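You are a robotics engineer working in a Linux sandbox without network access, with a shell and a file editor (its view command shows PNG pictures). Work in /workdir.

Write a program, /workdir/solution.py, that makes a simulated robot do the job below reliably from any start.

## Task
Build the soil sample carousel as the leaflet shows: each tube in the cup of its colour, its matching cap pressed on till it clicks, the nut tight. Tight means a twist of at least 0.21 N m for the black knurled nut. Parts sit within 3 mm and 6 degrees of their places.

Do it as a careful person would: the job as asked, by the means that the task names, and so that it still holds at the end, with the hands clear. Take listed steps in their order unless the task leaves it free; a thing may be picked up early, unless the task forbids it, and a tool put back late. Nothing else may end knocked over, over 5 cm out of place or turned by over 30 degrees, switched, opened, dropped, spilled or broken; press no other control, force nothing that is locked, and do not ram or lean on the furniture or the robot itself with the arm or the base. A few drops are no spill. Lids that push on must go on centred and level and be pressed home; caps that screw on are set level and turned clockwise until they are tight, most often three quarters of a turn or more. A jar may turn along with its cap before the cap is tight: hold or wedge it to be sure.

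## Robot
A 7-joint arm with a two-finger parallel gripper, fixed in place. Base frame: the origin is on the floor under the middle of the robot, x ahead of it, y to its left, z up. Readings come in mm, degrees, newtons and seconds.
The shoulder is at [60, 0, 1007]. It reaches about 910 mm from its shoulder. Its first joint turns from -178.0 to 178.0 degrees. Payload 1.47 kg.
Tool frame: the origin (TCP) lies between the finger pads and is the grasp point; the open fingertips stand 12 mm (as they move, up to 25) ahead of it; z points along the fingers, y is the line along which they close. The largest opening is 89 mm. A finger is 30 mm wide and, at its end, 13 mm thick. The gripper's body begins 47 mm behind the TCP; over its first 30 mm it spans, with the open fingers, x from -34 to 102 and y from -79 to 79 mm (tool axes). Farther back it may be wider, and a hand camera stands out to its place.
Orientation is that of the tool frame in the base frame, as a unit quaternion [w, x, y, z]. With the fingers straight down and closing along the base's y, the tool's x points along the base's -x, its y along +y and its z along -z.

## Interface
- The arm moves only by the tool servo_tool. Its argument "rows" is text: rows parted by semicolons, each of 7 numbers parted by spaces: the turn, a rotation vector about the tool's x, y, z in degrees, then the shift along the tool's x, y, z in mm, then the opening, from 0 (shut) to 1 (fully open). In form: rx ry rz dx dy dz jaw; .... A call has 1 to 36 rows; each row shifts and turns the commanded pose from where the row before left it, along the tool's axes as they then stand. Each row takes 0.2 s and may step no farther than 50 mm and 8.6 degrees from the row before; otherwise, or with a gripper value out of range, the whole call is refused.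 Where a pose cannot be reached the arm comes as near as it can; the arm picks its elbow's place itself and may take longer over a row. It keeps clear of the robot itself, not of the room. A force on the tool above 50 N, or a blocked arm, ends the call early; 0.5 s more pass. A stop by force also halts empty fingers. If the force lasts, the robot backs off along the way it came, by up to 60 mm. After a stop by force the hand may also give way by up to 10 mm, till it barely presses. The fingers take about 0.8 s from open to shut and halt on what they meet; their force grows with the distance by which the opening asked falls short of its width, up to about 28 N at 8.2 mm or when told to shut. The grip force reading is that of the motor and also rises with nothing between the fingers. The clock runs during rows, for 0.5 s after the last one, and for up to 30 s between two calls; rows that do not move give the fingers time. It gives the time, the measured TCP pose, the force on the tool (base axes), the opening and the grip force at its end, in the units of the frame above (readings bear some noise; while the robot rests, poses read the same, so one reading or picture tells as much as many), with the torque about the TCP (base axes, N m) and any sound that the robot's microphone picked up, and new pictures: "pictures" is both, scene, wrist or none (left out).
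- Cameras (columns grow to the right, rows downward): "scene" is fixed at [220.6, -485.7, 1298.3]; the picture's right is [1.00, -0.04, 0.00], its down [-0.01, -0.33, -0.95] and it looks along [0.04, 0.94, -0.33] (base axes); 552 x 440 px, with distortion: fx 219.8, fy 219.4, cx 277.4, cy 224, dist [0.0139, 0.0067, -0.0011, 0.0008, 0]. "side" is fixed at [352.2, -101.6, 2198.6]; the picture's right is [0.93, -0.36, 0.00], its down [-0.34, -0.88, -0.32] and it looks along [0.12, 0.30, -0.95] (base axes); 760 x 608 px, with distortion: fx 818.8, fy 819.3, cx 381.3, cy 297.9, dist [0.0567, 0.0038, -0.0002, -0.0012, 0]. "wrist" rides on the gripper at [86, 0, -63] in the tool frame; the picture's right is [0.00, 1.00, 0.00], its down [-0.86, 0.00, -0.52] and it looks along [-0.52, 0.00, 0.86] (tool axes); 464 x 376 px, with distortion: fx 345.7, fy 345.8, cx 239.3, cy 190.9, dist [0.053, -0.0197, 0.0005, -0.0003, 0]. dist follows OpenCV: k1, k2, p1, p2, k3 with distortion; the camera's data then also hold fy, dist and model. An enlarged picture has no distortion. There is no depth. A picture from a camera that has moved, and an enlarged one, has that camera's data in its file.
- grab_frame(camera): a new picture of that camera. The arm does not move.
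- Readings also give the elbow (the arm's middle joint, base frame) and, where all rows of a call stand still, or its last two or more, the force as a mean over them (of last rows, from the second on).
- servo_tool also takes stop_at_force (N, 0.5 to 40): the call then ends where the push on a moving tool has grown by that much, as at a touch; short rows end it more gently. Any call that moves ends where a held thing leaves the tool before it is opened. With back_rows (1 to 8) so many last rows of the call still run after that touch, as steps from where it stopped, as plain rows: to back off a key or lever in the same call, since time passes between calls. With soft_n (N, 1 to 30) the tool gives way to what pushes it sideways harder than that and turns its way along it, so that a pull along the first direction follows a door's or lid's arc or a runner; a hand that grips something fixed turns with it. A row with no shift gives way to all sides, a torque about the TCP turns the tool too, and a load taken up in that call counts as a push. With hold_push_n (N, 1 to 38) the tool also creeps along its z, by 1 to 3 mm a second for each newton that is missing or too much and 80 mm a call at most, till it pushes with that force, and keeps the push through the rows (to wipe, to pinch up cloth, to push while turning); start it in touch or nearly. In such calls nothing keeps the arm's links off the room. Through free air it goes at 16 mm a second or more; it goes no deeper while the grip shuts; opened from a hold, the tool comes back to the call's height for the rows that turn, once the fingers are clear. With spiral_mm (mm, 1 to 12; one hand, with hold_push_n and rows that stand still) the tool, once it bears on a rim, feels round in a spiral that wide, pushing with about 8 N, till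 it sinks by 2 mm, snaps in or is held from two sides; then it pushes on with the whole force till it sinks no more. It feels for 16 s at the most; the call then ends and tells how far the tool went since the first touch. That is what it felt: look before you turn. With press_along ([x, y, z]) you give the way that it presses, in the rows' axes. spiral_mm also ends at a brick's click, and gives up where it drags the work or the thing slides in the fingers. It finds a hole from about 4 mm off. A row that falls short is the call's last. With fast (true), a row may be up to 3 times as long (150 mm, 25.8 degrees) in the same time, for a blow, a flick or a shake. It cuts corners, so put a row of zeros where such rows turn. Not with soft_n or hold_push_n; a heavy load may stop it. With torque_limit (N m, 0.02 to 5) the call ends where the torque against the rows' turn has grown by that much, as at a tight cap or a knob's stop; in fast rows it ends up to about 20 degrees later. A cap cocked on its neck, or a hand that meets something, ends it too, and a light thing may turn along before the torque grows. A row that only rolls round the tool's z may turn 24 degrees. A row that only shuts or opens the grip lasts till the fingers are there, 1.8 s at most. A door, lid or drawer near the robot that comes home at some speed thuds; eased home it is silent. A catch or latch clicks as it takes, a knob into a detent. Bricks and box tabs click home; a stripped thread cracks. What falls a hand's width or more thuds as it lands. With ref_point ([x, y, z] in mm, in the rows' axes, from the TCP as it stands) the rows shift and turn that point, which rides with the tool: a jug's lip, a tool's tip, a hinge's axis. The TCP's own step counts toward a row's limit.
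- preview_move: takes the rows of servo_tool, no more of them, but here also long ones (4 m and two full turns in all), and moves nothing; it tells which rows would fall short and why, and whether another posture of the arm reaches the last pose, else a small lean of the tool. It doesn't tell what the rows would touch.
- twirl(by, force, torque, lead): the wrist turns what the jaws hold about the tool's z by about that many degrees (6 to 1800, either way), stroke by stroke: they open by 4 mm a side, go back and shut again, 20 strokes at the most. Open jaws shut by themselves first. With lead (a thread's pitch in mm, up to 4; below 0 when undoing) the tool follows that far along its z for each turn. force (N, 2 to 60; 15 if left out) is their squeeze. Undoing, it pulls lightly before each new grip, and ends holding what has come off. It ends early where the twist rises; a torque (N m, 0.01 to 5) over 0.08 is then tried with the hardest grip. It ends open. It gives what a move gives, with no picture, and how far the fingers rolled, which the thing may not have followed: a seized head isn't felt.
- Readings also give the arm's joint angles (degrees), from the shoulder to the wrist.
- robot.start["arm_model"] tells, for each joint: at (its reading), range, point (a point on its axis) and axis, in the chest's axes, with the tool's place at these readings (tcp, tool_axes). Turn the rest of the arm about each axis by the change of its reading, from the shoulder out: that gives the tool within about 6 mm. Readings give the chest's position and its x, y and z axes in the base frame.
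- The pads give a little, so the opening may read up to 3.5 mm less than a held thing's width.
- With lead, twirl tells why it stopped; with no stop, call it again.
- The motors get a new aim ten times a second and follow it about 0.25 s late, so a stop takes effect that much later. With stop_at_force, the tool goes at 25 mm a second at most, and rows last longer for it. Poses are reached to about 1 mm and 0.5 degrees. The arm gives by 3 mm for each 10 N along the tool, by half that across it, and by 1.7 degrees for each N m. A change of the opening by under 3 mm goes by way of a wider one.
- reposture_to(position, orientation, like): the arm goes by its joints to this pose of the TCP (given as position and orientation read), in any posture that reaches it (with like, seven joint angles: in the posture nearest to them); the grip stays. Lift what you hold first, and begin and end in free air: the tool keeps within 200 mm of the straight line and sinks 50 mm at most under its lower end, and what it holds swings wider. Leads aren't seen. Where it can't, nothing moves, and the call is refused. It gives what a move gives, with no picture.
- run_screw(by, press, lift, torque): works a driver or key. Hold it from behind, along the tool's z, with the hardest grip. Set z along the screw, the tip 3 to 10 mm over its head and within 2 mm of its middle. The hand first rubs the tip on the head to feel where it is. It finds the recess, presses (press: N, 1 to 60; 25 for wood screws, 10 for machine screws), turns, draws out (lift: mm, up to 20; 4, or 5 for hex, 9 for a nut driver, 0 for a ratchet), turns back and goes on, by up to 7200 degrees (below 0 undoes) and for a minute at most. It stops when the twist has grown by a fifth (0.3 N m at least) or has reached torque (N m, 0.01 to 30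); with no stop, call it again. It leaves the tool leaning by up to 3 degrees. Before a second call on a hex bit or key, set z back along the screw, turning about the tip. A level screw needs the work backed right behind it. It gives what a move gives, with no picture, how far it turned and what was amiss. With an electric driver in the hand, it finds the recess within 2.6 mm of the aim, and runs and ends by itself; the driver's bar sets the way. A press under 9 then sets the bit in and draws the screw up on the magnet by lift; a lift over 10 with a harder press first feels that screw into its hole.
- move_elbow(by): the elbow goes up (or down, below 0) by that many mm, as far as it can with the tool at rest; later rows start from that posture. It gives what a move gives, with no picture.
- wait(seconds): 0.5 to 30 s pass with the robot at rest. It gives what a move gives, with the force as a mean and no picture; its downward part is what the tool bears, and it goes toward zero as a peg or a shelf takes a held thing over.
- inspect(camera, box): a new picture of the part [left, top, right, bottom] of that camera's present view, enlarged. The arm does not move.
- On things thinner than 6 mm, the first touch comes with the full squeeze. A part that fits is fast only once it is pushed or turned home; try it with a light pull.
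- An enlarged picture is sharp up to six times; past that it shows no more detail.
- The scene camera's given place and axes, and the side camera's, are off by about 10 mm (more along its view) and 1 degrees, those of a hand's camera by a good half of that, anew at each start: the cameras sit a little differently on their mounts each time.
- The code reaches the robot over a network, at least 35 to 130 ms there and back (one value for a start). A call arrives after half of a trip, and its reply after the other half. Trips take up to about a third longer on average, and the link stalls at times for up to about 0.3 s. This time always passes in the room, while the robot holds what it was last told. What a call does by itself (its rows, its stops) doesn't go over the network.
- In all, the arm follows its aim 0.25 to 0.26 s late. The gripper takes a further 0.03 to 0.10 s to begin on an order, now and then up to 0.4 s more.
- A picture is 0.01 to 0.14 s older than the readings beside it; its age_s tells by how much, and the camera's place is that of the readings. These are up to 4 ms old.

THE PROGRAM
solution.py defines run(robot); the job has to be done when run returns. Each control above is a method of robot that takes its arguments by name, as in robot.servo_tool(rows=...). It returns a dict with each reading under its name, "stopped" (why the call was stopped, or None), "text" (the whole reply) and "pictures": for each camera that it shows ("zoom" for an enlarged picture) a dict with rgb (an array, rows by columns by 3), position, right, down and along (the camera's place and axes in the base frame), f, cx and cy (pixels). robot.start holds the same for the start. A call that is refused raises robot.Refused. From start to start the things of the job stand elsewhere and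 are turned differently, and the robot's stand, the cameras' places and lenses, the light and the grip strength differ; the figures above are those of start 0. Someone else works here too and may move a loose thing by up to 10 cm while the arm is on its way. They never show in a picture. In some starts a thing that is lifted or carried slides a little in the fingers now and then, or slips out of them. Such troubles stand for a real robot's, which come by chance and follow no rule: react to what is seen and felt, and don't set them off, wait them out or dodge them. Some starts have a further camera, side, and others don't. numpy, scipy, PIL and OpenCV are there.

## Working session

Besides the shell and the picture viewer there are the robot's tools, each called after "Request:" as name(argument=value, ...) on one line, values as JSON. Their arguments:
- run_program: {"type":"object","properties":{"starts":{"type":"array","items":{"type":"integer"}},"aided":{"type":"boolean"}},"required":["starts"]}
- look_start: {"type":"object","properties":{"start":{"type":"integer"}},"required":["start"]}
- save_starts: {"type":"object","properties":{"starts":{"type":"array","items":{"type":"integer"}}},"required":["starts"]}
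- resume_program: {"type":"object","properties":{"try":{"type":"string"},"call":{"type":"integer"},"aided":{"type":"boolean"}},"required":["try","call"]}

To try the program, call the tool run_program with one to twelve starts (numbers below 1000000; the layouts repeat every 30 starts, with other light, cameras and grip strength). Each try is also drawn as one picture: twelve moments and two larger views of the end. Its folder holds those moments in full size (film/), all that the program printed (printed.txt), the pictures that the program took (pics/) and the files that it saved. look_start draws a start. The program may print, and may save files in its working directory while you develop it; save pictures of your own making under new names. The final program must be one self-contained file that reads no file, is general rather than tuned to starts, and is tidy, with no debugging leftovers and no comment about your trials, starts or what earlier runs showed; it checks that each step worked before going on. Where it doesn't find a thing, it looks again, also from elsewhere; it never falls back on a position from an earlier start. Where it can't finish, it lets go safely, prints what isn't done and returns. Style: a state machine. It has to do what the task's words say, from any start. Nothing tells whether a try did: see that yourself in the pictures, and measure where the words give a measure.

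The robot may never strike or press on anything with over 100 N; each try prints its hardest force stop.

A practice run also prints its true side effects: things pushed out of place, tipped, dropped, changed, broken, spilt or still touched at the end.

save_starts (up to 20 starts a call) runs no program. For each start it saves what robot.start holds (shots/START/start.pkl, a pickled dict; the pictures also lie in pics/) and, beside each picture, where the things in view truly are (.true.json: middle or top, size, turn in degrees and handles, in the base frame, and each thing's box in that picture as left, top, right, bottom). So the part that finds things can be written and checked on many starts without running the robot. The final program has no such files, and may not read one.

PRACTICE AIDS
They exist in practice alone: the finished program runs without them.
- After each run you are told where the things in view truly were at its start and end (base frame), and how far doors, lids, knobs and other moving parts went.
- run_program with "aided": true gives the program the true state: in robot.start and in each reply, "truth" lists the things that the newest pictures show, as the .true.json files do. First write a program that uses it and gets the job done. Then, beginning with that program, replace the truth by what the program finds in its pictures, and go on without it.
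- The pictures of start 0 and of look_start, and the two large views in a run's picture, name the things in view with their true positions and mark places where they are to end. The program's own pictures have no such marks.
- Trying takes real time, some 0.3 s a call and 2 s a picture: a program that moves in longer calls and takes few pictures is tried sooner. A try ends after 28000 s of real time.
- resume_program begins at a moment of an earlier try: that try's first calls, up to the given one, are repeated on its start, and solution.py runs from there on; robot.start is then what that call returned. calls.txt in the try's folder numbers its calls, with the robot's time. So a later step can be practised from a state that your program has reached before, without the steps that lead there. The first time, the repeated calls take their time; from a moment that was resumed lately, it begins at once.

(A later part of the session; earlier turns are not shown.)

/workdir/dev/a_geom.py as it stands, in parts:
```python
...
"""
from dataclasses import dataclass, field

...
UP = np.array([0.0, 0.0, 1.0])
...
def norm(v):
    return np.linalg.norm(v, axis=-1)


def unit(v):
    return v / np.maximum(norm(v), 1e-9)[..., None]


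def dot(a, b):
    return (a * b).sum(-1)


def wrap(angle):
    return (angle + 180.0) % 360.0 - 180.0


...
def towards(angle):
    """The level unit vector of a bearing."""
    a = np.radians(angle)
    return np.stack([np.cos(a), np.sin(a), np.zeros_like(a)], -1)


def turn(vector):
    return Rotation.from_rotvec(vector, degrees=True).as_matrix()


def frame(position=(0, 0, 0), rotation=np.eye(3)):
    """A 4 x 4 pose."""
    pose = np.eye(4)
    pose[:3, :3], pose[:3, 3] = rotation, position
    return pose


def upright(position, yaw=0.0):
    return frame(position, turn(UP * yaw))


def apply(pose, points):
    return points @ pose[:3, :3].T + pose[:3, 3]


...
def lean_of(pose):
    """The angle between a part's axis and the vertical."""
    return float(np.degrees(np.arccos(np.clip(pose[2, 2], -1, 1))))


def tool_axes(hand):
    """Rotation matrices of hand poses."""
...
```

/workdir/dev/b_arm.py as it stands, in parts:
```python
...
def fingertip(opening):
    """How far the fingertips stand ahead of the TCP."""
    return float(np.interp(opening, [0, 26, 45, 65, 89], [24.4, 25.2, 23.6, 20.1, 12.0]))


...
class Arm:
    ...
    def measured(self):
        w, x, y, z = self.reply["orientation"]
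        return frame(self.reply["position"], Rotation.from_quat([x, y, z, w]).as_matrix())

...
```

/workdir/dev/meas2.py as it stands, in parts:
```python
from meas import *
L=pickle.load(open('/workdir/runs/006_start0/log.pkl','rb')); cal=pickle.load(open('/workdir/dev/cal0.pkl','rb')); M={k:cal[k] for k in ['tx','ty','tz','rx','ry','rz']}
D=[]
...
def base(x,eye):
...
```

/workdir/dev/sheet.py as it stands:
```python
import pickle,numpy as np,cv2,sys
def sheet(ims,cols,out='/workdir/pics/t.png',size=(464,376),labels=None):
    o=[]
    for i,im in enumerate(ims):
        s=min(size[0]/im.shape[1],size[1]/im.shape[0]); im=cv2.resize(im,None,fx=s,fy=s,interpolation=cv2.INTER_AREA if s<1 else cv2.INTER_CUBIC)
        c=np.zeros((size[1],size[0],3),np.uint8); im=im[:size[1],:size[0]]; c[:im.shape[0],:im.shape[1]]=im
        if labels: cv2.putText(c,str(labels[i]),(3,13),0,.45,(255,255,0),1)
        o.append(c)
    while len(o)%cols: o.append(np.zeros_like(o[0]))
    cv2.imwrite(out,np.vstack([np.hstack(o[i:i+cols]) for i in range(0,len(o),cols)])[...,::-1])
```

View /workdir/pics/t.png

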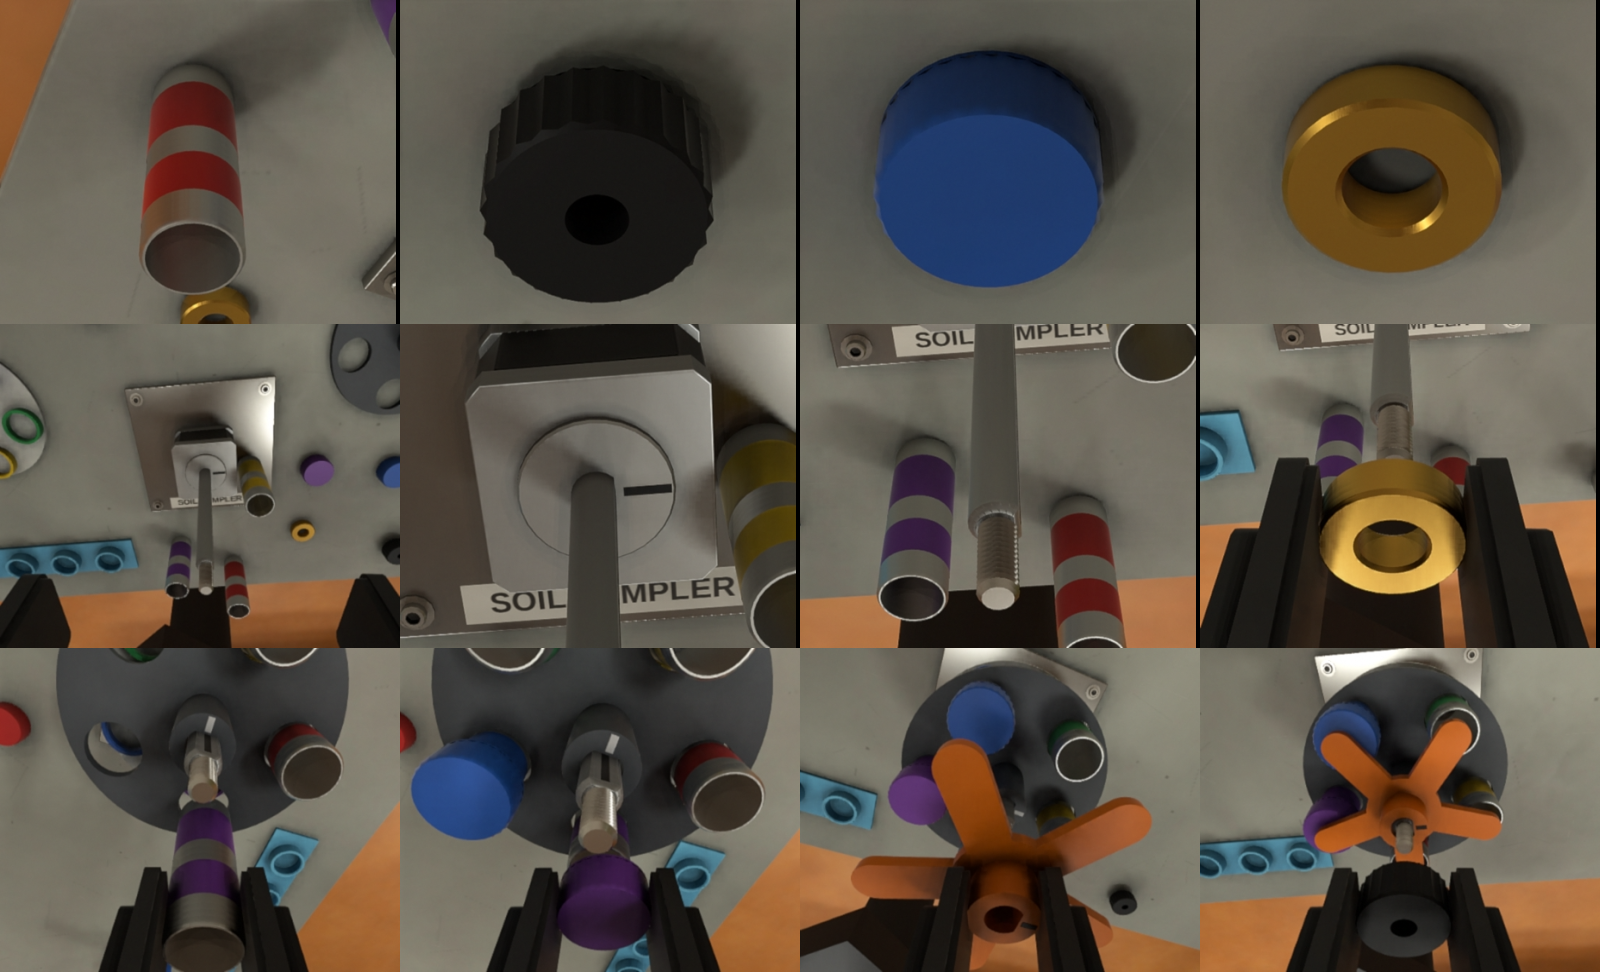

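```bash
cd /workdir && cat > dev/c_shapes.py <<'EOF'


# ---------------------------------------------------------------------------------------------
# What the kit looks like. A part's z runs up its axis from its foot, its x points at its mark.
# ---------------------------------------------------------------------------------------------

SEATS = {"yellow": -18.0, "green": 54.0, "blue": 126.0, "purple": 198.0, "red": 270.0}
SEAT_RADIUS = 46.0
SPINDLE_TIP = 183.3
STANDING, LYING, INVERTED = 0.0, 90.0, 180.0

# Against the table's colour: hue, its spread, least saturation, least and most brightness.
COLOURS = {"red": (358, 16, 0.40, 0.15, 9), "orange": (22, 13, 0.45, 0.2, 9),
           "brass": (40, 18, 0.30, 0.15, 9), "yellow": (47, 14, 0.40, 0.2, 9),
           "green": (140, 40, 0.25, 0.1, 9), "blue": (220, 16, 0.40, 0.15, 9),
           "purple": (278, 28, 0.28, 0.12, 9), "grey": (225, 60, 0.04, 0.2, 0.95),
           "black": (0, 180, 0.0, 0.0, 0.45)}


def around(radius, z, count, centre=(0, 0)):
    """Points of a level circle, and their outward directions."""
    outward = towards(np.arange(count) * 360.0 / count)
    return outward * radius + [*centre, z], outward


def seat_centre(colour):
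    return SEAT_RADIUS * towards(SEATS[colour])[:2]


@dataclass
class Shape:
    """The bodies, edges and colours of a thing, and where it is gripped."""

    radius: float
    height: float
    colour: str = None
    grip_width: float = 0.0
    grip_depth: float = 0.0
    flange: float = 0.0
    symmetry: int = 0               # like sectors, told apart by the mark; 0 for a round thing
    postures: tuple = (STANDING,)
    mark: np.ndarray = None         # points on the mark
    mark_sign: float = -1.0         # whether the mark is darker or lighter than its ground
    bodies: np.ndarray = field(default_factory=lambda: np.zeros((0, 6)))    # x y inner outer z z
    edges: np.ndarray = field(default_factory=lambda: np.zeros((0, 7)))     # point, tangent, flank
    dabs: np.ndarray = field(default_factory=lambda: np.zeros((0, 8)))      # point, normal, bit, is
    hull: np.ndarray = field(default_factory=lambda: np.zeros((0, 3)))

    def add_edges(self, points, tangents, flank=0.0):
        rows = np.c_[points, np.broadcast_to(tangents, points.shape), np.full(len(points), flank)]
        self.edges = np.vstack([self.edges, rows])

    def circle(self, radius, z, centre=(0, 0)):
        points, outward = around(radius, z, int(np.clip(2.5 * radius, 16, 72)), centre)
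        self.add_edges(points, np.cross(UP, outward))

    def line(self, start, end, flank=0.0):
        start, end = np.array(start, float), np.array(end, float)
        count = int(np.clip(norm(end - start) / 2.5, 2, 24))
        self.add_edges(start + np.outer((np.arange(count) + 0.5) / count, end - start),
                       unit(end - start), flank)

    def flanks(self, radius, bottom, top):
        """The outline of a cylinder's side, which moves with the eye."""
        for side in (radius, -radius):
            self.line((0, 0, bottom + 1), (0, 0, top - 1), side)

    def body(self, inner, outer, bottom, top, centre=(0, 0)):
        self.bodies = np.vstack([self.bodies, [*centre, inner, outer, bottom, top]])
        for z in np.linspace(bottom, top, int((top - bottom) / 8) + 2):
            self.hull = np.vstack([self.hull, around(outer, z, int(outer) + 2, centre)[0]])

    def paint(self, points, normals, colour=None, shows=True):
        """Where a colour must show, or must not."""
        bit = 1 << list(COLOURS).index(colour or self.colour)
        rows = np.c_[points, unit(np.broadcast_to(normals, points.shape) * 1.0),
                     np.tile([bit, shows], (len(points), 1))]
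        self.dabs = np.vstack([self.dabs, rows])

    def paint_puck(self, inner, bottom):
        """Paints a squat round part all over, and the ground about it in any other colour."""
        face = max(inner + 3, self.radius - 5)
        self.paint(around(face, self.height, 8)[0], UP)
        self.paint(around(face, bottom, 8)[0], -UP)
        self.paint(*around(self.radius, (bottom + self.height) / 2, 8))
        for z, way in ((bottom - 2, -UP), (self.height + 2, UP)):
            points, outward = around(self.radius + 4, z, 10)
            self.paint(points, 0.4 * UP - outward * way[2], shows=False)

    def hub(self):
        """The hub of a plate or of the star, with its mark."""
        self.body(6.45, 12, 0, self.height)
        self.circle(12, self.height)
        self.circle(6.45, self.height)
        self.flanks(12, self.flange + 1, self.height)
        self.mark = np.array([[x, 0, self.height] for x in (7.5, 8.5, 9.5)])


def base_shape():
    shape = Shape(99, SPINDLE_TIP, symmetry=4)
    for side in (0, 90, 180, 270):
        out, along = towards(side), towards(side + 90)
        shape.line(70 * out - 68 * along + 6 * UP, 70 * out + 68 * along + 6 * UP)
        shape.line(28.5 * out - 23 * along + 48.7 * UP, 28.5 * out + 23 * along + 48.7 * UP)
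        shape.body(0, 8, 6, 48.7, 21 * (out + along)[:2])
    shape.hull = np.vstack([shape.hull, shape.edges[:, :3]])
    shape.body(0, 28.3, 6, 48.7)
    shape.body(0, 6, 48.7, 164.5)
    shape.body(0, 3, 164.5, SPINDLE_TIP)
    shape.circle(19, 51.4)
    shape.circle(3, SPINDLE_TIP)
    shape.flanks(4, 167, SPINDLE_TIP - 1)
    shape.mark = np.array([[x, 0, 51.4] for x in (9.0, 11.0, 13.0, 15.0, 17.0)])
    return shape


def collar_shape():
    shape = Shape(14, 9, "brass", 28, 6.5, postures=(STANDING, LYING))
    shape.body(6.5, 14, 0, 9)
    for z, rim in ((0, 0.7), (9, 8.3)):
        shape.circle(14, rim)
        shape.circle(6.5, z)
    shape.flanks(14, 0, 9)
    shape.paint_puck(6.5, 0)
    return shape


def cup_plate_shape():
    shape = Shape(64, 44, "purple", 24, 16, flange=11.5, symmetry=1)
    shape.body(0, 64, 0, 4.3)
    shape.circle(64, 4.3)
    shape.hub()
    for colour in SEATS:
        centre = seat_centre(colour)
        shape.body(13.75, 17, 4.3, 10.8, centre)
        shape.circle(17, 11.5, centre)
        shape.circle(17, 4.3, centre)
        shape.circle(13.75, 4.3, centre)
        shape.paint(around(15.4, 9, 8, centre)[0], UP, colour)
        shape.paint(np.array([[*centre, 4.3]]), UP, colour, shows=False)
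    return shape


def guide_plate_shape():
    shape = Shape(65, 42, "grey", 24, 20, flange=5, symmetry=5, mark_sign=1.0)
    shape.body(60, 65, 0, 5)
    shape.body(0, 32, 0, 5)
    shape.circle(65, 5)
    shape.circle(65, 0)
    shape.hub()
    for colour, angle in SEATS.items():
        centre = seat_centre(colour)
        shape.body(13.8, 19, 0, 5, centre)
        shape.body(0, 14, 0, 5, 48 * towards(angle + 36)[:2])
        shape.circle(13.8, 5, centre)
        shape.circle(13.8, 0, centre)
        shape.paint(np.array([r * towards(angle + a) + 5 * UP
                              for r, a in ((25, 0), (40, 36), (58, 24), (58, 48))]), UP)
        shape.paint(around(6, 2, 3, centre)[0], UP, shows=False)
    shape.paint(around(72, 3, 15)[0], UP, shows=False)
    return shape


def tube_shape(colour):
    shape = Shape(13, 75, colour, 26, 22, postures=(STANDING, LYING, INVERTED))
    shape.body(11.5, 13, 0, 75)
    shape.body(0, 13, 0, 2)
    for z in (12, 36, 48, 64, 75):
        shape.circle(13, z)
    shape.circle(11.7, 75)
    shape.flanks(13, 11, 75)
    for z in (16, 24, 32, 52, 60):
        shape.paint(*around(13, z, 10))
    for z in (6, 41, 44, 70):
        shape.paint(*around(13, z, 10), shows=False)
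    return shape


def cap_shape(colour):
    shape = Shape(16, 14.3, colour, 32, 11.3, postures=(STANDING, LYING, INVERTED))
    shape.body(13.2, 16, 0, 14.3)
    shape.body(0, 16, 8, 14.3)
    shape.circle(16, 0)
    shape.circle(16, 14.3)
    shape.circle(13.2, 0)
    shape.flanks(16, 0, 14.3)
    shape.paint_puck(0, 0)
    shape.paint(around(4, 14.3, 4)[0], UP)
    return shape


def star_shape():
    shape = Shape(54, 20, "orange", 24, 13.5, flange=5, symmetry=5)
    shape.body(0, 20, 0, 5)
    shape.hub()
    for angle in SEATS.values():
        out, along = towards(angle), towards(angle + 90)
        for side in (8 * along, -8 * along):
            shape.line(20 * out + side + 5 * UP, 46 * out + side + 5 * UP)
        outward = towards(angle + np.arange(-75, 76, 25))
        shape.add_edges(46 * out + 8 * outward + 5 * UP, np.cross(UP, outward))
        for radius in (26, 36, 46):
            shape.body(0, 7.8, 0, 5, radius * out[:2])
        shape.paint(np.outer((20, 30, 40, 50), out) + 5 * UP, UP)
        shape.paint(np.array([r * towards(angle + a) + 3 * UP
                              for r, a in ((34, 36), (46, 20), (46, 52), (61, 0))]), UP, shows=False)
    return shape


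def nut_shape():
    shape = Shape(16, 20, "black", 32, 13, postures=(STANDING, LYING, INVERTED))
    shape.body(4.3, 15.7, 6.5, 20)
    shape.body(4.3, 9, 0, 6.5)
    for radius, z in ((15.7, 20), (15.7, 6.5), (4.3, 20), (9, 0), (4.3, 0)):
        shape.circle(radius, z)
    shape.flanks(15.9, 6.5, 20)
    shape.paint_puck(4.3, 6.5)
    return shape


@dataclass(eq=False)
class Thing:
    """A part of the kit, or its base."""

    name: str
    shape: Shape
    seat: np.ndarray = None         # its place in the frame of the base
    pose: np.ndarray = None         # where it was seen last
    fitted: bool = False
    failures: int = 0


def make_parts():
    """The parts in the order of the leaflet."""
    return [Thing("collar", collar_shape(), upright((0, 0, 51.4))),
            Thing("cup plate", cup_plate_shape(), upright((0, 0, 60.5))),
            Thing("guide plate", guide_plate_shape(), upright((0, 0, 104.7))),
            *(Thing(f"{c} tube", tube_shape(c), upright((*seat_centre(c), 64.7))) for c in SEATS),
            *(Thing(f"{c} cap", cap_shape(c), upright((*seat_centre(c), 131.7))) for c in SEATS),
            Thing("star", star_shape(), upright((0, 0, 146.8))),
            Thing("nut", nut_shape(), upright((0, 0, 166.8)))]
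EOF
cat > dev/d_sight.py <<'EOF'


# ---------------------------------------------------------------------------------------------
# Sight
# ---------------------------------------------------------------------------------------------

def finger_boxes(opening):
    """The boxes of the finger on the side of +y: lowest and highest corner in the tool frame."""
    y, tip = opening / 2, fingertip(opening)
    return np.array([[[-15, y, tip - 38], [15, y + 7, tip]],
                     [[-8, y, tip - 50], [8, y + 13, tip]],
                     [[-12, y + 2, tip - 75], [12, y + 24, tip - 36]],
                     [[-12, y + 2, tip - 80], [12, y + 40, tip - 52]]])


class Camera:
    """The hand camera: where it sits on the tool, and how it renders the table's colour."""

    def __init__(self, picture, tool):
        axes = np.array([picture["right"], picture["down"], picture["along"]]).T
        self.mount = np.linalg.inv(tool) @ frame(picture["position"], Rotation.from_matrix(axes).as_matrix())
        self.box = [0, 0, picture["rgb"].shape[1], picture["rgb"].shape[0]]
        self.ground = np.ones(3)

    def hand_at(self, eye, heading, tilt):
        """The hand pose that puts the camera at a point."""
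        hand = np.array([0, 0, 0, heading, tilt], float)
        hand[:3] = eye - tool_axes(hand) @ self.mount[:3, 3]
        return hand

    def hand_facing(self, point, distance, heading, tilt):
        along = tool_axes([0, 0, 0, heading, tilt]) @ self.mount[:3, 2]
        return self.hand_at(point - distance * along, heading, tilt)


class View:
    """An undistorted picture of the hand camera, with the pose of the tool that took it."""

    def __init__(self, picture, camera, tool, opening):
        self.rgb, self.camera, self.tool, self.opening = picture["rgb"], camera, tool, opening
        self.focal, self.centre = picture["f"], np.array([picture["cx"], picture["cy"]])
        self.size = np.array(self.rgb.shape[1::-1])
        self.tones = np.sqrt(self.rgb.astype(np.float32))
        smooth = cv2.GaussianBlur(self.tones, (0, 0), 0.8)
        self.slopes = np.stack([cv2.Sobel(smooth, -1, *way) / 8 for way in ((1, 0), (0, 1))], -2)
        self.faintest = max(0.07, 4 * float(np.median(norm(self.slopes[::4, ::4, 0]))))

    @property
    def pose(self):
        return self.tool @ self.camera.mount

    @property
    def eye(self):
        return self.pose[:3, 3]

    def project(self, points):
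        """The pixels of points, and whether they lie in the picture."""
        local = apply(np.linalg.inv(self.pose), points)
        pixels = self.focal * local[..., :2] / np.maximum(local[..., 2:], 1.0) + self.centre
        return pixels, ((pixels > 2) & (pixels < self.size - 3)).all(-1) & (local[..., 2] > 20)

    def rays(self, pixels):
        local = np.concatenate([(pixels - self.centre) / self.focal, np.ones_like(pixels[..., :1])], -1)
        return local @ self.pose[:3, :3].T

    def read(self, image, points):
        """What an image of this view holds at points, and whether they lie in it."""
        pixels, inside = self.project(points)
        pixels = np.rint(pixels * inside[..., None]).astype(int)
        return image[pixels[..., 1], pixels[..., 0]], inside

    @cached_property
    def colours(self):
        """For each pixel, a bit for each colour that it may have."""
        relative = cv2.GaussianBlur(self.rgb.astype(np.float32), (0, 0), 0.6) / self.camera.ground
        hue, saturation, value = cv2.split(cv2.cvtColor(relative.astype(np.float32), cv2.COLOR_RGB2HSV))
        bits = np.zeros(hue.shape, int)
        for index, (middle, spread, least, darkest, lightest) in enumerate(COLOURS.values()):
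            bits |= ((abs(wrap(hue - middle)) <= spread) & (saturation >= least)
                     & (value >= darkest) & (value <= lightest)) << index
        return bits

    def behind_fingers(self, points, margin=0.8):
        to_tool, hidden = np.linalg.inv(self.tool), np.zeros(len(points), bool)
        for mirror in ([1, 1, 1], [1, -1, 1]):
            eye = self.camera.mount[:3, 3] * mirror
            way = apply(to_tool, points) * mirror - eye + 1e-9
            for low, high in finger_boxes(self.opening):
                crossings = np.sort([(low - margin - eye) / way, (high + margin - eye) / way], axis=0)
                hidden |= crossings[0].max(1) < np.minimum(crossings[1].min(1), 1.0)
        return hidden

    def shows(self, points, things):
        """Which points lie in the picture, hidden neither by fingers nor by (shape, pose) pairs."""
        seen = self.project(points)[1] & ~self.behind_fingers(points)
        return seen & ~behind(points, self.eye, things)


def behind(points, eye, things):
    """Which points are hidden from an eye by the bodies of (shape, pose) pairs."""
    hidden, skin = np.zeros(len(points), bool), 0.25
    for shape, pose in things:
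        to_part = np.linalg.inv(pose)
        local = apply(to_part, points)
        way = apply(to_part, eye) - local + 1e-9
        x, y, inner, outer, bottom, top = shape.bodies.T[:, :, None]
        enter, leave = np.sort([(bottom + skin - local[:, 2]) / way[:, 2],
                                (top - skin - local[:, 2]) / way[:, 2]], axis=0).clip(0, 1)
        x, y = local[:, 0] - x, local[:, 1] - y
        nearest = np.clip(-(x * way[:, 0] + y * way[:, 1]) / dot(way[:, :2], way[:, :2]), enter, leave)
        first, least, last = (np.hypot(x + t * way[:, 0], y + t * way[:, 1]) for t in (enter, nearest, leave))
        hidden |= ((leave > enter) & (least < outer - skin)
                   & (np.maximum(first, last) > inner + skin)).any(0)
    return hidden


def placed(poses, points, shifted=True):
    """Points, or directions, of a part at one pose or at many."""
    turned = points @ np.swapaxes(poses[..., :3, :3], -1, -2)
    return turned + poses[..., None, :3, 3] if shifted else turned


def outline(edges, poses, eye):
    """The points and tangents of a shape's edges as an eye sees them."""
    points, tangents = placed(poses, edges[:, :3]), placed(poses, edges[:, 3:6], shifted=False)
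    sideways = np.cross(tangents, eye - points)
    distance = np.maximum(norm(sideways), 20.0)[..., None]
    sideways, radius = unit(sideways), edges[:, 6:]
    lean = radius / distance
    return points + radius * (sideways * np.sqrt(1 - lean ** 2) + np.cross(sideways, tangents) * lean), tangents


def picture_normals(view, points, tangents):
    along = unit(view.project(points + 0.1 * tangents)[0] - view.project(points)[0])
    return along, np.stack([-along[..., 1], along[..., 0]], -1)


def match_edges(shape, pose, view, others, reach):
    """Seeks the shape's visible edges in a picture, up to reach mm from where they should be.

    Gives the indices of the edges sought, whether each was found, and the plane through the eye
    that it was found in, as a normal in the camera's axes.
    """
    points, tangents = outline(shape.edges, pose, view.eye)
    sought = np.flatnonzero(view.shows(points, [(shape, pose), *others]))
    if len(sought) < 8:
        return sought[:0], np.zeros(0, bool), np.zeros((0, 3))
    pixels = view.project(points[sought])[0]
    along, across = picture_normals(view, points[sought], tangents[sought])
    reach = max(1.5, reach * view.focal / norm(pose[:3, 3] - view.eye))
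    steps = np.arange(-reach - 3, reach + 3.1, 0.5)
    profiles = 0
    for aside in (-1.5, 0, 1.5):
        at = (pixels + aside * along)[:, None] + steps[:, None] * across[:, None]
        profiles = profiles + cv2.remap(view.tones, at.astype(np.float32), None, cv2.INTER_LINEAR,
                                        borderMode=cv2.BORDER_REPLICATE) / 3
    slope = 2 * norm(gaussian_filter1d(profiles, 1.3, axis=1, order=1))
    before, here, after = slope[:, :-2], slope[:, 1:-1], slope[:, 2:]
    offsets = steps[1:-1] + 0.25 * (before - after) / np.minimum(before - 2 * here + after, -1e-9)
    peaks = (here >= before) & (here > after) & (here > view.faintest) & (abs(offsets) < reach)
    merit = peaks * here / (here + 0.5) * np.exp(-np.minimum(offsets / reach, 2).clip(-2) ** 2)
    best = np.arange(len(sought)), merit.argmax(1)
    found = pixels + np.where(peaks[best], offsets[best], 0)[:, None] * across
    planes = unit(np.cross(view.rays(found), view.rays(found + along))) @ view.pose[:3, :3]
    return sought, peaks[best], planes


def misfit(shape, pose, view, match):
    """For the edges found: their points, planes, distances from these, and the noise to expect."""
    sought, found, planes = match
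    points = outline(shape.edges[sought[found]], pose, view.eye)[0]
    planes, rays = planes[found] @ view.pose[:3, :3].T, points - view.eye
    return points, planes, dot(planes, rays), np.hypot(0.15, 0.4 * norm(rays) / view.focal)


def moved(pose, change, axes, pivot):
    """A pose shifted along axes and turned about them at a pivot."""
    rotation = turn(axes @ change[3:])
    return frame(pivot + axes @ change[:3] - rotation @ pivot, rotation) @ pose


def adjust(shape, guess, views, slack, others=(), axes=np.eye(3), reaches=(4, 2.5, 1.5, 1, 0.7),
           calibrate=False, starts=None):
    """Fits a shape's edges to pictures; slack tells how far it may shift and turn, along axes.

    With calibrate, the camera's mount is fitted too; starts then gives for each view the pose
    at which that view by itself shows the shape.
    """
    camera, pivot = views[0].camera, apply(guess, UP * shape.height / 2)
    slack = np.r_[slack, np.array([20, 20, 20, 2, 2, 2]) * calibrate]
    mount, change, pose = camera.mount, np.zeros(12), guess
    for reach in reaches:
        matches = [match_edges(shape, start, view, others, reach)
                   for view, start in zip(views, starts or [pose] * len(views))]
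        for step in range(6 if starts else 3):
            normal, target = np.eye(12), -change
            for view, match in zip(views, matches):
                points, planes, gaps, noise = misfit(shape, pose, view, match)
                own = view.pose[:3, :3]
                rows = slack * np.c_[planes @ axes, np.radians(np.cross(points - pivot, planes)) @ axes,
                                     -planes @ own, -np.radians(np.cross(points - view.eye, planes)) @ own]
                scale = np.maximum(noise, 20 / 2.5 ** step if starts else reach / 3)
                weights = 0.1 / noise ** 2 / (1 + (gaps / scale) ** 2)
                normal, target = normal + rows.T @ (rows * weights[:, None]), target - rows.T @ (gaps * weights)
            change = change + np.linalg.solve(normal, target)
            pose = moved(guess, (change * slack)[:6], axes, pivot)
            camera.mount = mount @ frame((change * slack)[6:9], turn((change * slack)[9:]))
        starts = None
    return pose


def colour_support(shape, poses, view, visible=True):
    """How well the colours agree at one pose or at many, from 0 to 1, and how many dabs tell."""
    points, normals = placed(poses, shape.dabs[:, :3]), placed(poses, shape.dabs[:, 3:6], shifted=False)
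    bits, inside = view.read(view.colours, points)
    counts = inside & visible & (dot(normals, unit(view.eye - points)) > 0.15)
    shows, must = (bits & shape.dabs[:, 6].astype(int)) > 0, shape.dabs[:, 7] > 0
    right = (counts & must & shows).sum(-1) / ((counts & must).sum(-1) + 0.5)
    wrong = (counts & ~must & shows).sum(-1) / ((counts & ~must).sum(-1) + 0.5)
    return right * (1 - wrong), (counts & must).sum(-1)


def edge_support(shape, poses, view, blur):
    """How well edges of the right direction lie near the shape's, at many poses."""
    x, y = view.slopes[..., 0, :], view.slopes[..., 1, :]
    doubled = np.stack([dot(x, x) - dot(y, y), 2 * dot(x, y)], -1)
    doubled /= (dot(x, x) + dot(y, y) + (3 * view.faintest) ** 2)[..., None]
    pixels = blur * view.focal / np.median(norm(poses[:, :3, 3] - view.eye))
    points, tangents = outline(shape.edges[::len(shape.edges) // 70 + 1], poses, view.eye)
    field_, inside = view.read(cv2.GaussianBlur(doubled, (0, 0), pixels), points)
    x, y = np.moveaxis(picture_normals(view, points, tangents)[1], -1, 0)
    return (inside * (field_[..., 0] * (x * x - y * y) + field_[..., 1] * 2 * x * y)).mean(-1)


@dataclass
class Sighting:
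    """A pose, and how well the pictures bear it out."""

    pose: np.ndarray
    edges: float        # share of the visible edges that are there
    colour: float
    count: int          # edges sought

    @property
    def good(self):
        return self.count >= 20 and self.edges > 0.5 and self.colour > 0.5

    @property
    def merit(self):
        return self.edges + self.colour


def judge(shape, pose, views, others=()):
    sought, there, agreement, dabs = 0, 0, 0.0, 0
    for view in views:
        match = match_edges(shape, pose, view, others, 1.0)
        _, _, gaps, noise = misfit(shape, pose, view, match)
        sought, there = sought + len(match[0]), there + (abs(gaps) < 0.3 + 1.5 * noise).sum()
        visible = view.shows(apply(pose, shape.dabs[:, :3]), [(shape, pose), *others])
        share, count = colour_support(shape, pose, view, visible)
        agreement, dabs = agreement + share * count, dabs + count
    return Sighting(pose, there / max(sought, 1), agreement / dabs if dabs else 1.0, sought)


def turn_to_mark(shape, pose, views, others=()):
    """Of the like turns of a part, the one that has its mark in place; and how clear that is."""
    turns = [pose @ upright((0, 0, 0), 360.0 * k / shape.symmetry) for k in range(shape.symmetry)]
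    contrasts = []
    for option in turns:
        samples = [np.zeros(1)]
        for view in views:
            rows = [apply(option, shape.mark + [0, y, 0]) for y in (0, -3, 3)]
            on, *beside = (view.read(view.tones, row)[0].mean(-1) for row in rows)
            clear = np.all([view.shows(row, [(shape, option), *others]) for row in rows], axis=0)
            samples.append(np.min(shape.mark_sign * (on - np.array(beside)), axis=0)[clear])
        contrasts.append(np.concatenate(samples).mean())
    order = np.argsort(contrasts)
    return turns[order[-1]], contrasts[order[-1]] - max(contrasts[order[-2]], 0)


def resting_poses(shape, posture, centres):
    """The poses of a part in a posture about each of some centres, at all turns that differ."""
    sector = 360.0 if posture == LYING else 360.0 / shape.symmetry if shape.symmetry else 1.0
    step = 12.0 if posture == LYING else 6.0
    turns = Rotation.from_euler("yz", [[posture, yaw] for yaw in np.arange(0, sector, step)],
                                degrees=True).as_matrix()
    poses = np.tile(np.eye(4, dtype=np.float32), (len(centres), len(turns), 1, 1))
    poses[..., :3, :3] = turns
    poses[..., :3, 3] = centres[:, None] - turns[:, :, 2] * shape.height / 2
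    return poses.reshape(-1, 4, 4)


def coloured_places(shape, view, level):
    """A grid of points at a level which the picture shows near to the part's colour."""
    step = 3.0 if shape.radius < 30 else 5.0
    grid = np.arange(-650, 651, step)
    points = np.stack(np.broadcast_arrays(view.eye[0] + grid[:, None], view.eye[1] + grid, level), -1)
    bits, inside = view.read(view.colours, points)
    coloured = inside & ((bits >> list(COLOURS).index(shape.colour)) & 1 > 0)
    gap = step * cv2.distanceTransform(np.uint8(~coloured), cv2.DIST_L2, 3)
    return points[inside & (gap < (40 if shape.symmetry == 1 else 14))]


def best_poses(shape, poses, view, count):
    """The few poses, well apart, that a picture supports best."""
    def scored(measure):
        return np.concatenate([measure(part) for part in np.array_split(poses, len(poses) // 4000 + 1)])

    merit = np.zeros(len(poses))
    if len(shape.dabs):
        merit = scored(lambda some: colour_support(shape, some, view)[0])
        kept = np.argsort(-merit)[:min(300, (merit > 0.3).sum())]
        poses, merit = poses[kept], merit[kept]
    if not len(poses):
        return []
    merit = merit + 2 * scored(lambda some: edge_support(shape, some, view, 2.0))
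    best = []
    while len(best) < count and merit.max() > 0:
        best.append((merit.max(), poses[merit.argmax()].astype(float)))
        merit[norm(poses[:, :3, 3] - best[-1][1][:3, 3]) < 15] = 0
    return best


def resting_slack(pose, height=4.0):
    lying = 8.0 * (abs(lean_of(pose) - LYING) < 45)
    return np.array([8, 8, height, lying, lying, 10])


def depth_points(first, second):
    """Points of all that shows edges in two pictures taken side by side."""
    baseline = second.eye - first.eye
    down = unit(np.cross(first.pose[:3, 2], baseline))
    axes = np.stack([unit(baseline), down, np.cross(unit(baseline), down)], 1)
    lens = np.array([[first.focal, 0, first.centre[0]], [0, first.focal, first.centre[1]], [0, 0, 1]])
    span = 112
    pair = [cv2.warpPerspective(view.rgb, lens @ axes.T @ view.pose[:3, :3] @ np.linalg.inv(lens),
                                tuple(map(int, view.size)), borderMode=cv2.BORDER_REPLICATE)
            for view in (first, second)]
    matcher = cv2.StereoSGBM_create(0, span, 5, P1=300, P2=1500, disp12MaxDiff=1, uniquenessRatio=15,
                                    speckleWindowSize=60, speckleRange=1)
    shift = matcher.compute(*(np.pad(image, ((0, 0), (span, 0), (0, 0))) for image in pair))[:, span:] / 16
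    slope = cv2.Sobel(cv2.GaussianBlur(np.sqrt(pair[0].astype(np.float32)), (0, 0), 1), -1, 1, 0) / 8
    v, u = np.nonzero((shift > 8) & (norm(slope) > 2 * first.faintest) & (np.arange(first.size[0]) > shift + 2))
    local = np.c_[u - first.centre[0], v - first.centre[1], np.full(len(u), first.focal)]
    points = first.eye + (local * norm(baseline) / shift[v, u, None]) @ axes.T
    return points[~first.behind_fingers(points, 4.0) & ~second.behind_fingers(points, 4.0)]
EOF
sed -i 's/^from dataclasses import dataclass, field/from dataclasses import dataclass, field\nfrom functools import cached_property/' dev/a_geom.py
cat > dev/off.py <<'EOF'
import pickle,sys,time,glob,json; sys.path.insert(0,'/workdir/dev')
from sheet import sheet
import types
_m=types.ModuleType('sol'); sys.modules['sol']=_m
_src=''.join(open(f).read() for f in sorted(glob.glob('/workdir/dev/[a-z]_*.py'))); open('/tmp/sol.py','w').write(_src)
exec(compile(_src,'/tmp/sol.py','exec'),_m.__dict__); globals().update({k:v for k,v in _m.__dict__.items() if not k.startswith('__')})
def quat(r): w,x,y,z=r['orientation']; return frame(r['position'],Rotation.from_quat([x,y,z,w]).as_matrix())
def survey(n):
    D=pickle.load(open(glob.glob('/workdir/runs/01[23]_start%d/log.pkl'%n)[0],'rb')); cam=Camera(D['start']['wrist'],quat(D['start']))
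    return cam,[View(l['pic'],cam,l['tool'],l['op']) for l in D['log']]
STARTS=[0,1,2,3,6,8,9,11,12,13,15,16,18]
def short(n):
    return {'brass collar':'collar','white cup plate':'cup plate','grey guide plate':'guide plate','orange star keeper':'star','black knurled nut':'nut'}.get(n,n.replace(' sample tube',' tube').replace(' tube cap',' cap'))
def truth(n):
    T={}
    for f in glob.glob('/workdir/shots/%d/pics/*.true.json'%n):
        j=json.load(open(f)); j=j if isinstance(j,list) else j.get('things',j)
        for t in j: T[short(t['name'])]=t
    return T
def draw(view,things,S=2,others=(),crop=None):
    im=cv2.resize(view.rgb,None,fx=S,fy=S,interpolation=cv2.INTER_CUBIC); P=[]
    for shape,pose in things:
        m=match_edges(shape,pose,view,others,1.0); pts=outline(shape.edges[m[0]],pose,view.eye)[0]; _,_,g,nz=misfit(shape,pose,view,m); ok=m[1].copy(); ok[ok]=abs(g)<.3+1.5*nz
        uv=(view.project(pts)[0]+.5)*S-.5; P.append(uv)
        for u,o in zip(uv,ok): cv2.circle(im,(int(round(u[0])),int(round(u[1]))),1,(0,255,255) if o else (255,0,255),-1)
    if crop and len(P[0]):
        c=(P[0].min(0)+P[0].max(0))/2; h=np.ptp(P[0],axis=0).max()*.5*crop+6; a=(c-h).clip(0).astype(int); b=(c+h).astype(int); im=im[a[1]:b[1],a[0]:b[0]]
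    return im
EOF
cat > dev/t.py <<'EOF'
from off import *
ims=[];R={}
for n in STARTS:
    t0=time.time(); cam,V=survey(n); X=np.vstack([depth_points(a,b) for a,b in zip(V[::2],V[1::2])]); t1=time.time()
    X=X[(X[:,2]>500)&(norm(X[:,:2]-[60,0])>250)]
    h,e=np.histogram(X[:,2],np.arange(500,1000,2.)); h=gaussian_filter1d(h*1.,2); table=e[h.argmax()]+1
    sh=base_shape(); P=X[(abs(X[:,2]-table-48)<10)&(norm(X[:,:2]-[60,0])<760)]
    cells=np.unique(np.rint(P[:,:2]/6),axis=0)*6; from scipy.spatial import cKDTree
    g=np.mgrid[-400:900:5,-800:850:5].reshape(2,-1).T; T=cKDTree(cells); cnt=T.query_ball_point(g,40,return_length=True); g=g[cnt>25]
    C=np.c_[g,np.full(len(g),table+sh.height/2)]; best=[]
    for v in V[::2]:
        c=C[v.project(C-[0,0,90])[1]]
        if len(c): best+=[(m,p,v) for m,p in best_poses(sh,resting_poses(sh,STANDING,c),v,2)]
    best.sort(key=lambda b:-b[0]); S=[]
    for m,p,v in best[:6]:
        q=adjust(sh,p,[v],resting_slack(p,8)); s=judge(sh,q,[v]); S.append((s,v,m))
    print(n,'table',table,len(g),'%.1f %.1f'%(t1-t0,time.time()-t1),'faint %.2f'%V[0].faintest,[(round(m,2),round(s.edges,2),s.count,*s.pose[:3,3].round().astype(int).tolist()) for s,v,m in S[:5]])
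    s,v,m=max(S,key=lambda x:x[0].edges*x[0].count); ims.append(draw(v,[(sh,s.pose)],3,crop=1.1)); R[n]=s.pose
sheet(ims,5,size=(320,320),labels=STARTS); pickle.dump(R,open('/tmp/base.pkl','wb'))
EOF
cd dev && python3 t.py
```

```text
0 table 757.0 363 3.7 1.3 faint 0.12 [(np.float64(0.68), np.float64(0.97), 201, 500, 403, 752), (np.float64(0.63), np.float64(0.96), 162, 494, 402, 747), (np.float64(0.38), np.float64(0.39), 201, 519, 425, 752), (np.float64(0.37), np.float64(0.61), 178, 512, 416, 753), (np.float64(0.33), np.float64(0.9), 73, 496, 405, 753)]
1 table 747.0 430 3.2 1.1 faint 0.14 [(np.float64(0.87), np.float64(0.9), 231, 394, 368, 741), (np.float64(0.68), np.float64(0.98), 201, 393, 369, 744), (np.float64(0.37), np.float64(0.51), 194, 408, 355, 741), (np.float64(0.37), np.float64(0.52), 229, 379, 351, 745), (np.float64(0.35), np.float64(0.32), 210, 645, 449, 748)]
2 table 763.0 285 2.9 1.0 faint 0.12 [(np.float64(0.56), np.float64(0.95), 201, 537, 367, 761), (np.float64(0.44), np.float64(0.83), 108, 534, 368, 760), (np.float64(0.43), np.float64(0.92), 106, 534, 369, 758), (np.float64(0.4), np.float64(0.81), 80, 541, 362, 760), (np.float64(0.33), np.float64(0.46), 136, 558, 395, 762)]
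3 table 755.0 284 4.6 1.1 faint 0.12 [(np.float64(0.8), np.float64(0.94), 202, 506, 407, 750), (np.float64(0.58), np.float64(0.9), 159, 504, 405, 750), (np.float64(0.34), np.float64(1.0), 43, 505, 401, 752), (np.float64(0.31), np.float64(0.4), 183, 516, 418, 756), (np.float64(0.28), np.float64(0.39), 204, 529, 435, 761)]
6 table 747.0 371 2.7 1.1 faint 0.12 [(np.float64(0.66), np.float64(0.99), 228, 465, 375, 740), (np.float64(0.5), np.float64(0.78), 130, 457, 376, 746), (np.float64(0.32), np.float64(0.58), 228, 444, 354, 742), (np.float64(0.26), np.float64(0.57), 103, 466, 350, 747), (np.float64(0.26), np.float64(0.44), 232, 574, 538, 755)]
8 table 753.0 388 2.8 1.1 faint 0.11 [(np.float64(0.66), np.float64(0.85), 199, 540, 300, 748), (np.float64(0.64), np.float64(0.87), 231, 536, 301, 747), (np.float64(0.39), np.float64(0.39), 172, 448, 449, 756), (np.float64(0.36), np.float64(0.56), 193, 551, 310, 750), (np.float64(0.33), np.float64(0.31), 232, 515, 281, 755)]
9 table 753.0 265 2.8 1.0 faint 0.12 [(np.float64(0.65), np.float64(0.87), 156, 574, 398, 752), (np.float64(0.56), np.float64(0.9), 151, 572, 398, 744), (np.float64(0.42), np.float64(0.71), 132, 571, 400, 753), (np.float64(0.4), np.float64(0.43), 173, 587, 382, 746), (np.float64(0.33), np.float64(0.39), 134, 550, 375, 751)]
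11 table 749.0 427 3.6 1.7 faint 0.12 [(np.float64(0.89), np.float64(0.89), 227, 635, -64, 745), (np.float64(0.67), np.float64(0.88), 230, 631, -67, 749), (np.float64(0.42), np.float64(0.83), 111, 630, -64, 743), (np.float64(0.41), np.float64(0.53), 227, 649, -65, 748), (np.float64(0.37), np.float64(0.41), 224, 644, -66, 752)]
12 table 741.0 390 3.1 1.4 faint 0.13 [(np.float64(0.73), np.float64(0.93), 202, 442, 470, 732), (np.float64(0.71), np.float64(0.85), 227, 437, 467, 736), (np.float64(0.6), np.float64(0.93), 199, 438, 474, 740), (np.float64(0.38), np.float64(0.53), 202, 451, 479, 742), (np.float64(0.34), np.float64(0.59), 202, 427, 461, 737)]
13 table 749.0 449 4.4 1.8 faint 0.11 [(np.float64(0.78), np.float64(0.9), 197, 538, -113, 744), (np.float64(0.71), np.float64(0.8), 230, 542, -115, 739), (np.float64(0.43), np.float64(0.47), 195, 514, -108, 753), (np.float64(0.38), np.float64(0.39), 228, 560, -115, 742), (np.float64(0.37), np.float64(0.77), 70, 537, -120, 747)]
15 table 749.0 332 4.3 1.3 faint 0.14 [(np.float64(0.67), np.float64(0.95), 201, 501, 404, 750), (np.float64(0.6), np.float64(0.95), 153, 500, 407, 744), (np.float64(0.31), np.float64(0.91), 64, 494, 405, 753), (np.float64(0.3), np.float64(0.45), 205, 526, 434, 747), (np.float64(0.28), np.float64(0.61), 183, 516, 419, 747)]
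16 table 737.0 634 2.8 2.0 faint 0.12 [(np.float64(0.9), np.float64(0.9), 241, 485, 81, 726), (np.float64(0.71), np.float64(0.96), 157, 485, 83, 729), (np.float64(0.71), np.float64(0.9), 142, 486, 82, 734), (np.float64(0.39), np.float64(0.45), 241, 522, 80, 730), (np.float64(0.38), np.float64(0.65), 158, 485, 68, 729)]
18 table 753.0 277 3.3 1.1 faint 0.12 [(np.float64(0.69), np.float64(0.88), 202, 501, 403, 748), (np.float64(0.53), np.float64(0.71), 130, 500, 404, 753), (np.float64(0.32), np.float64(0.42), 226, 485, 387, 749), (np.float64(0.24), np.float64(0.34), 195, 516, 418, 745), (np.float64(0.24), np.float64(0.55), 53, 511, 389, 755)]
```

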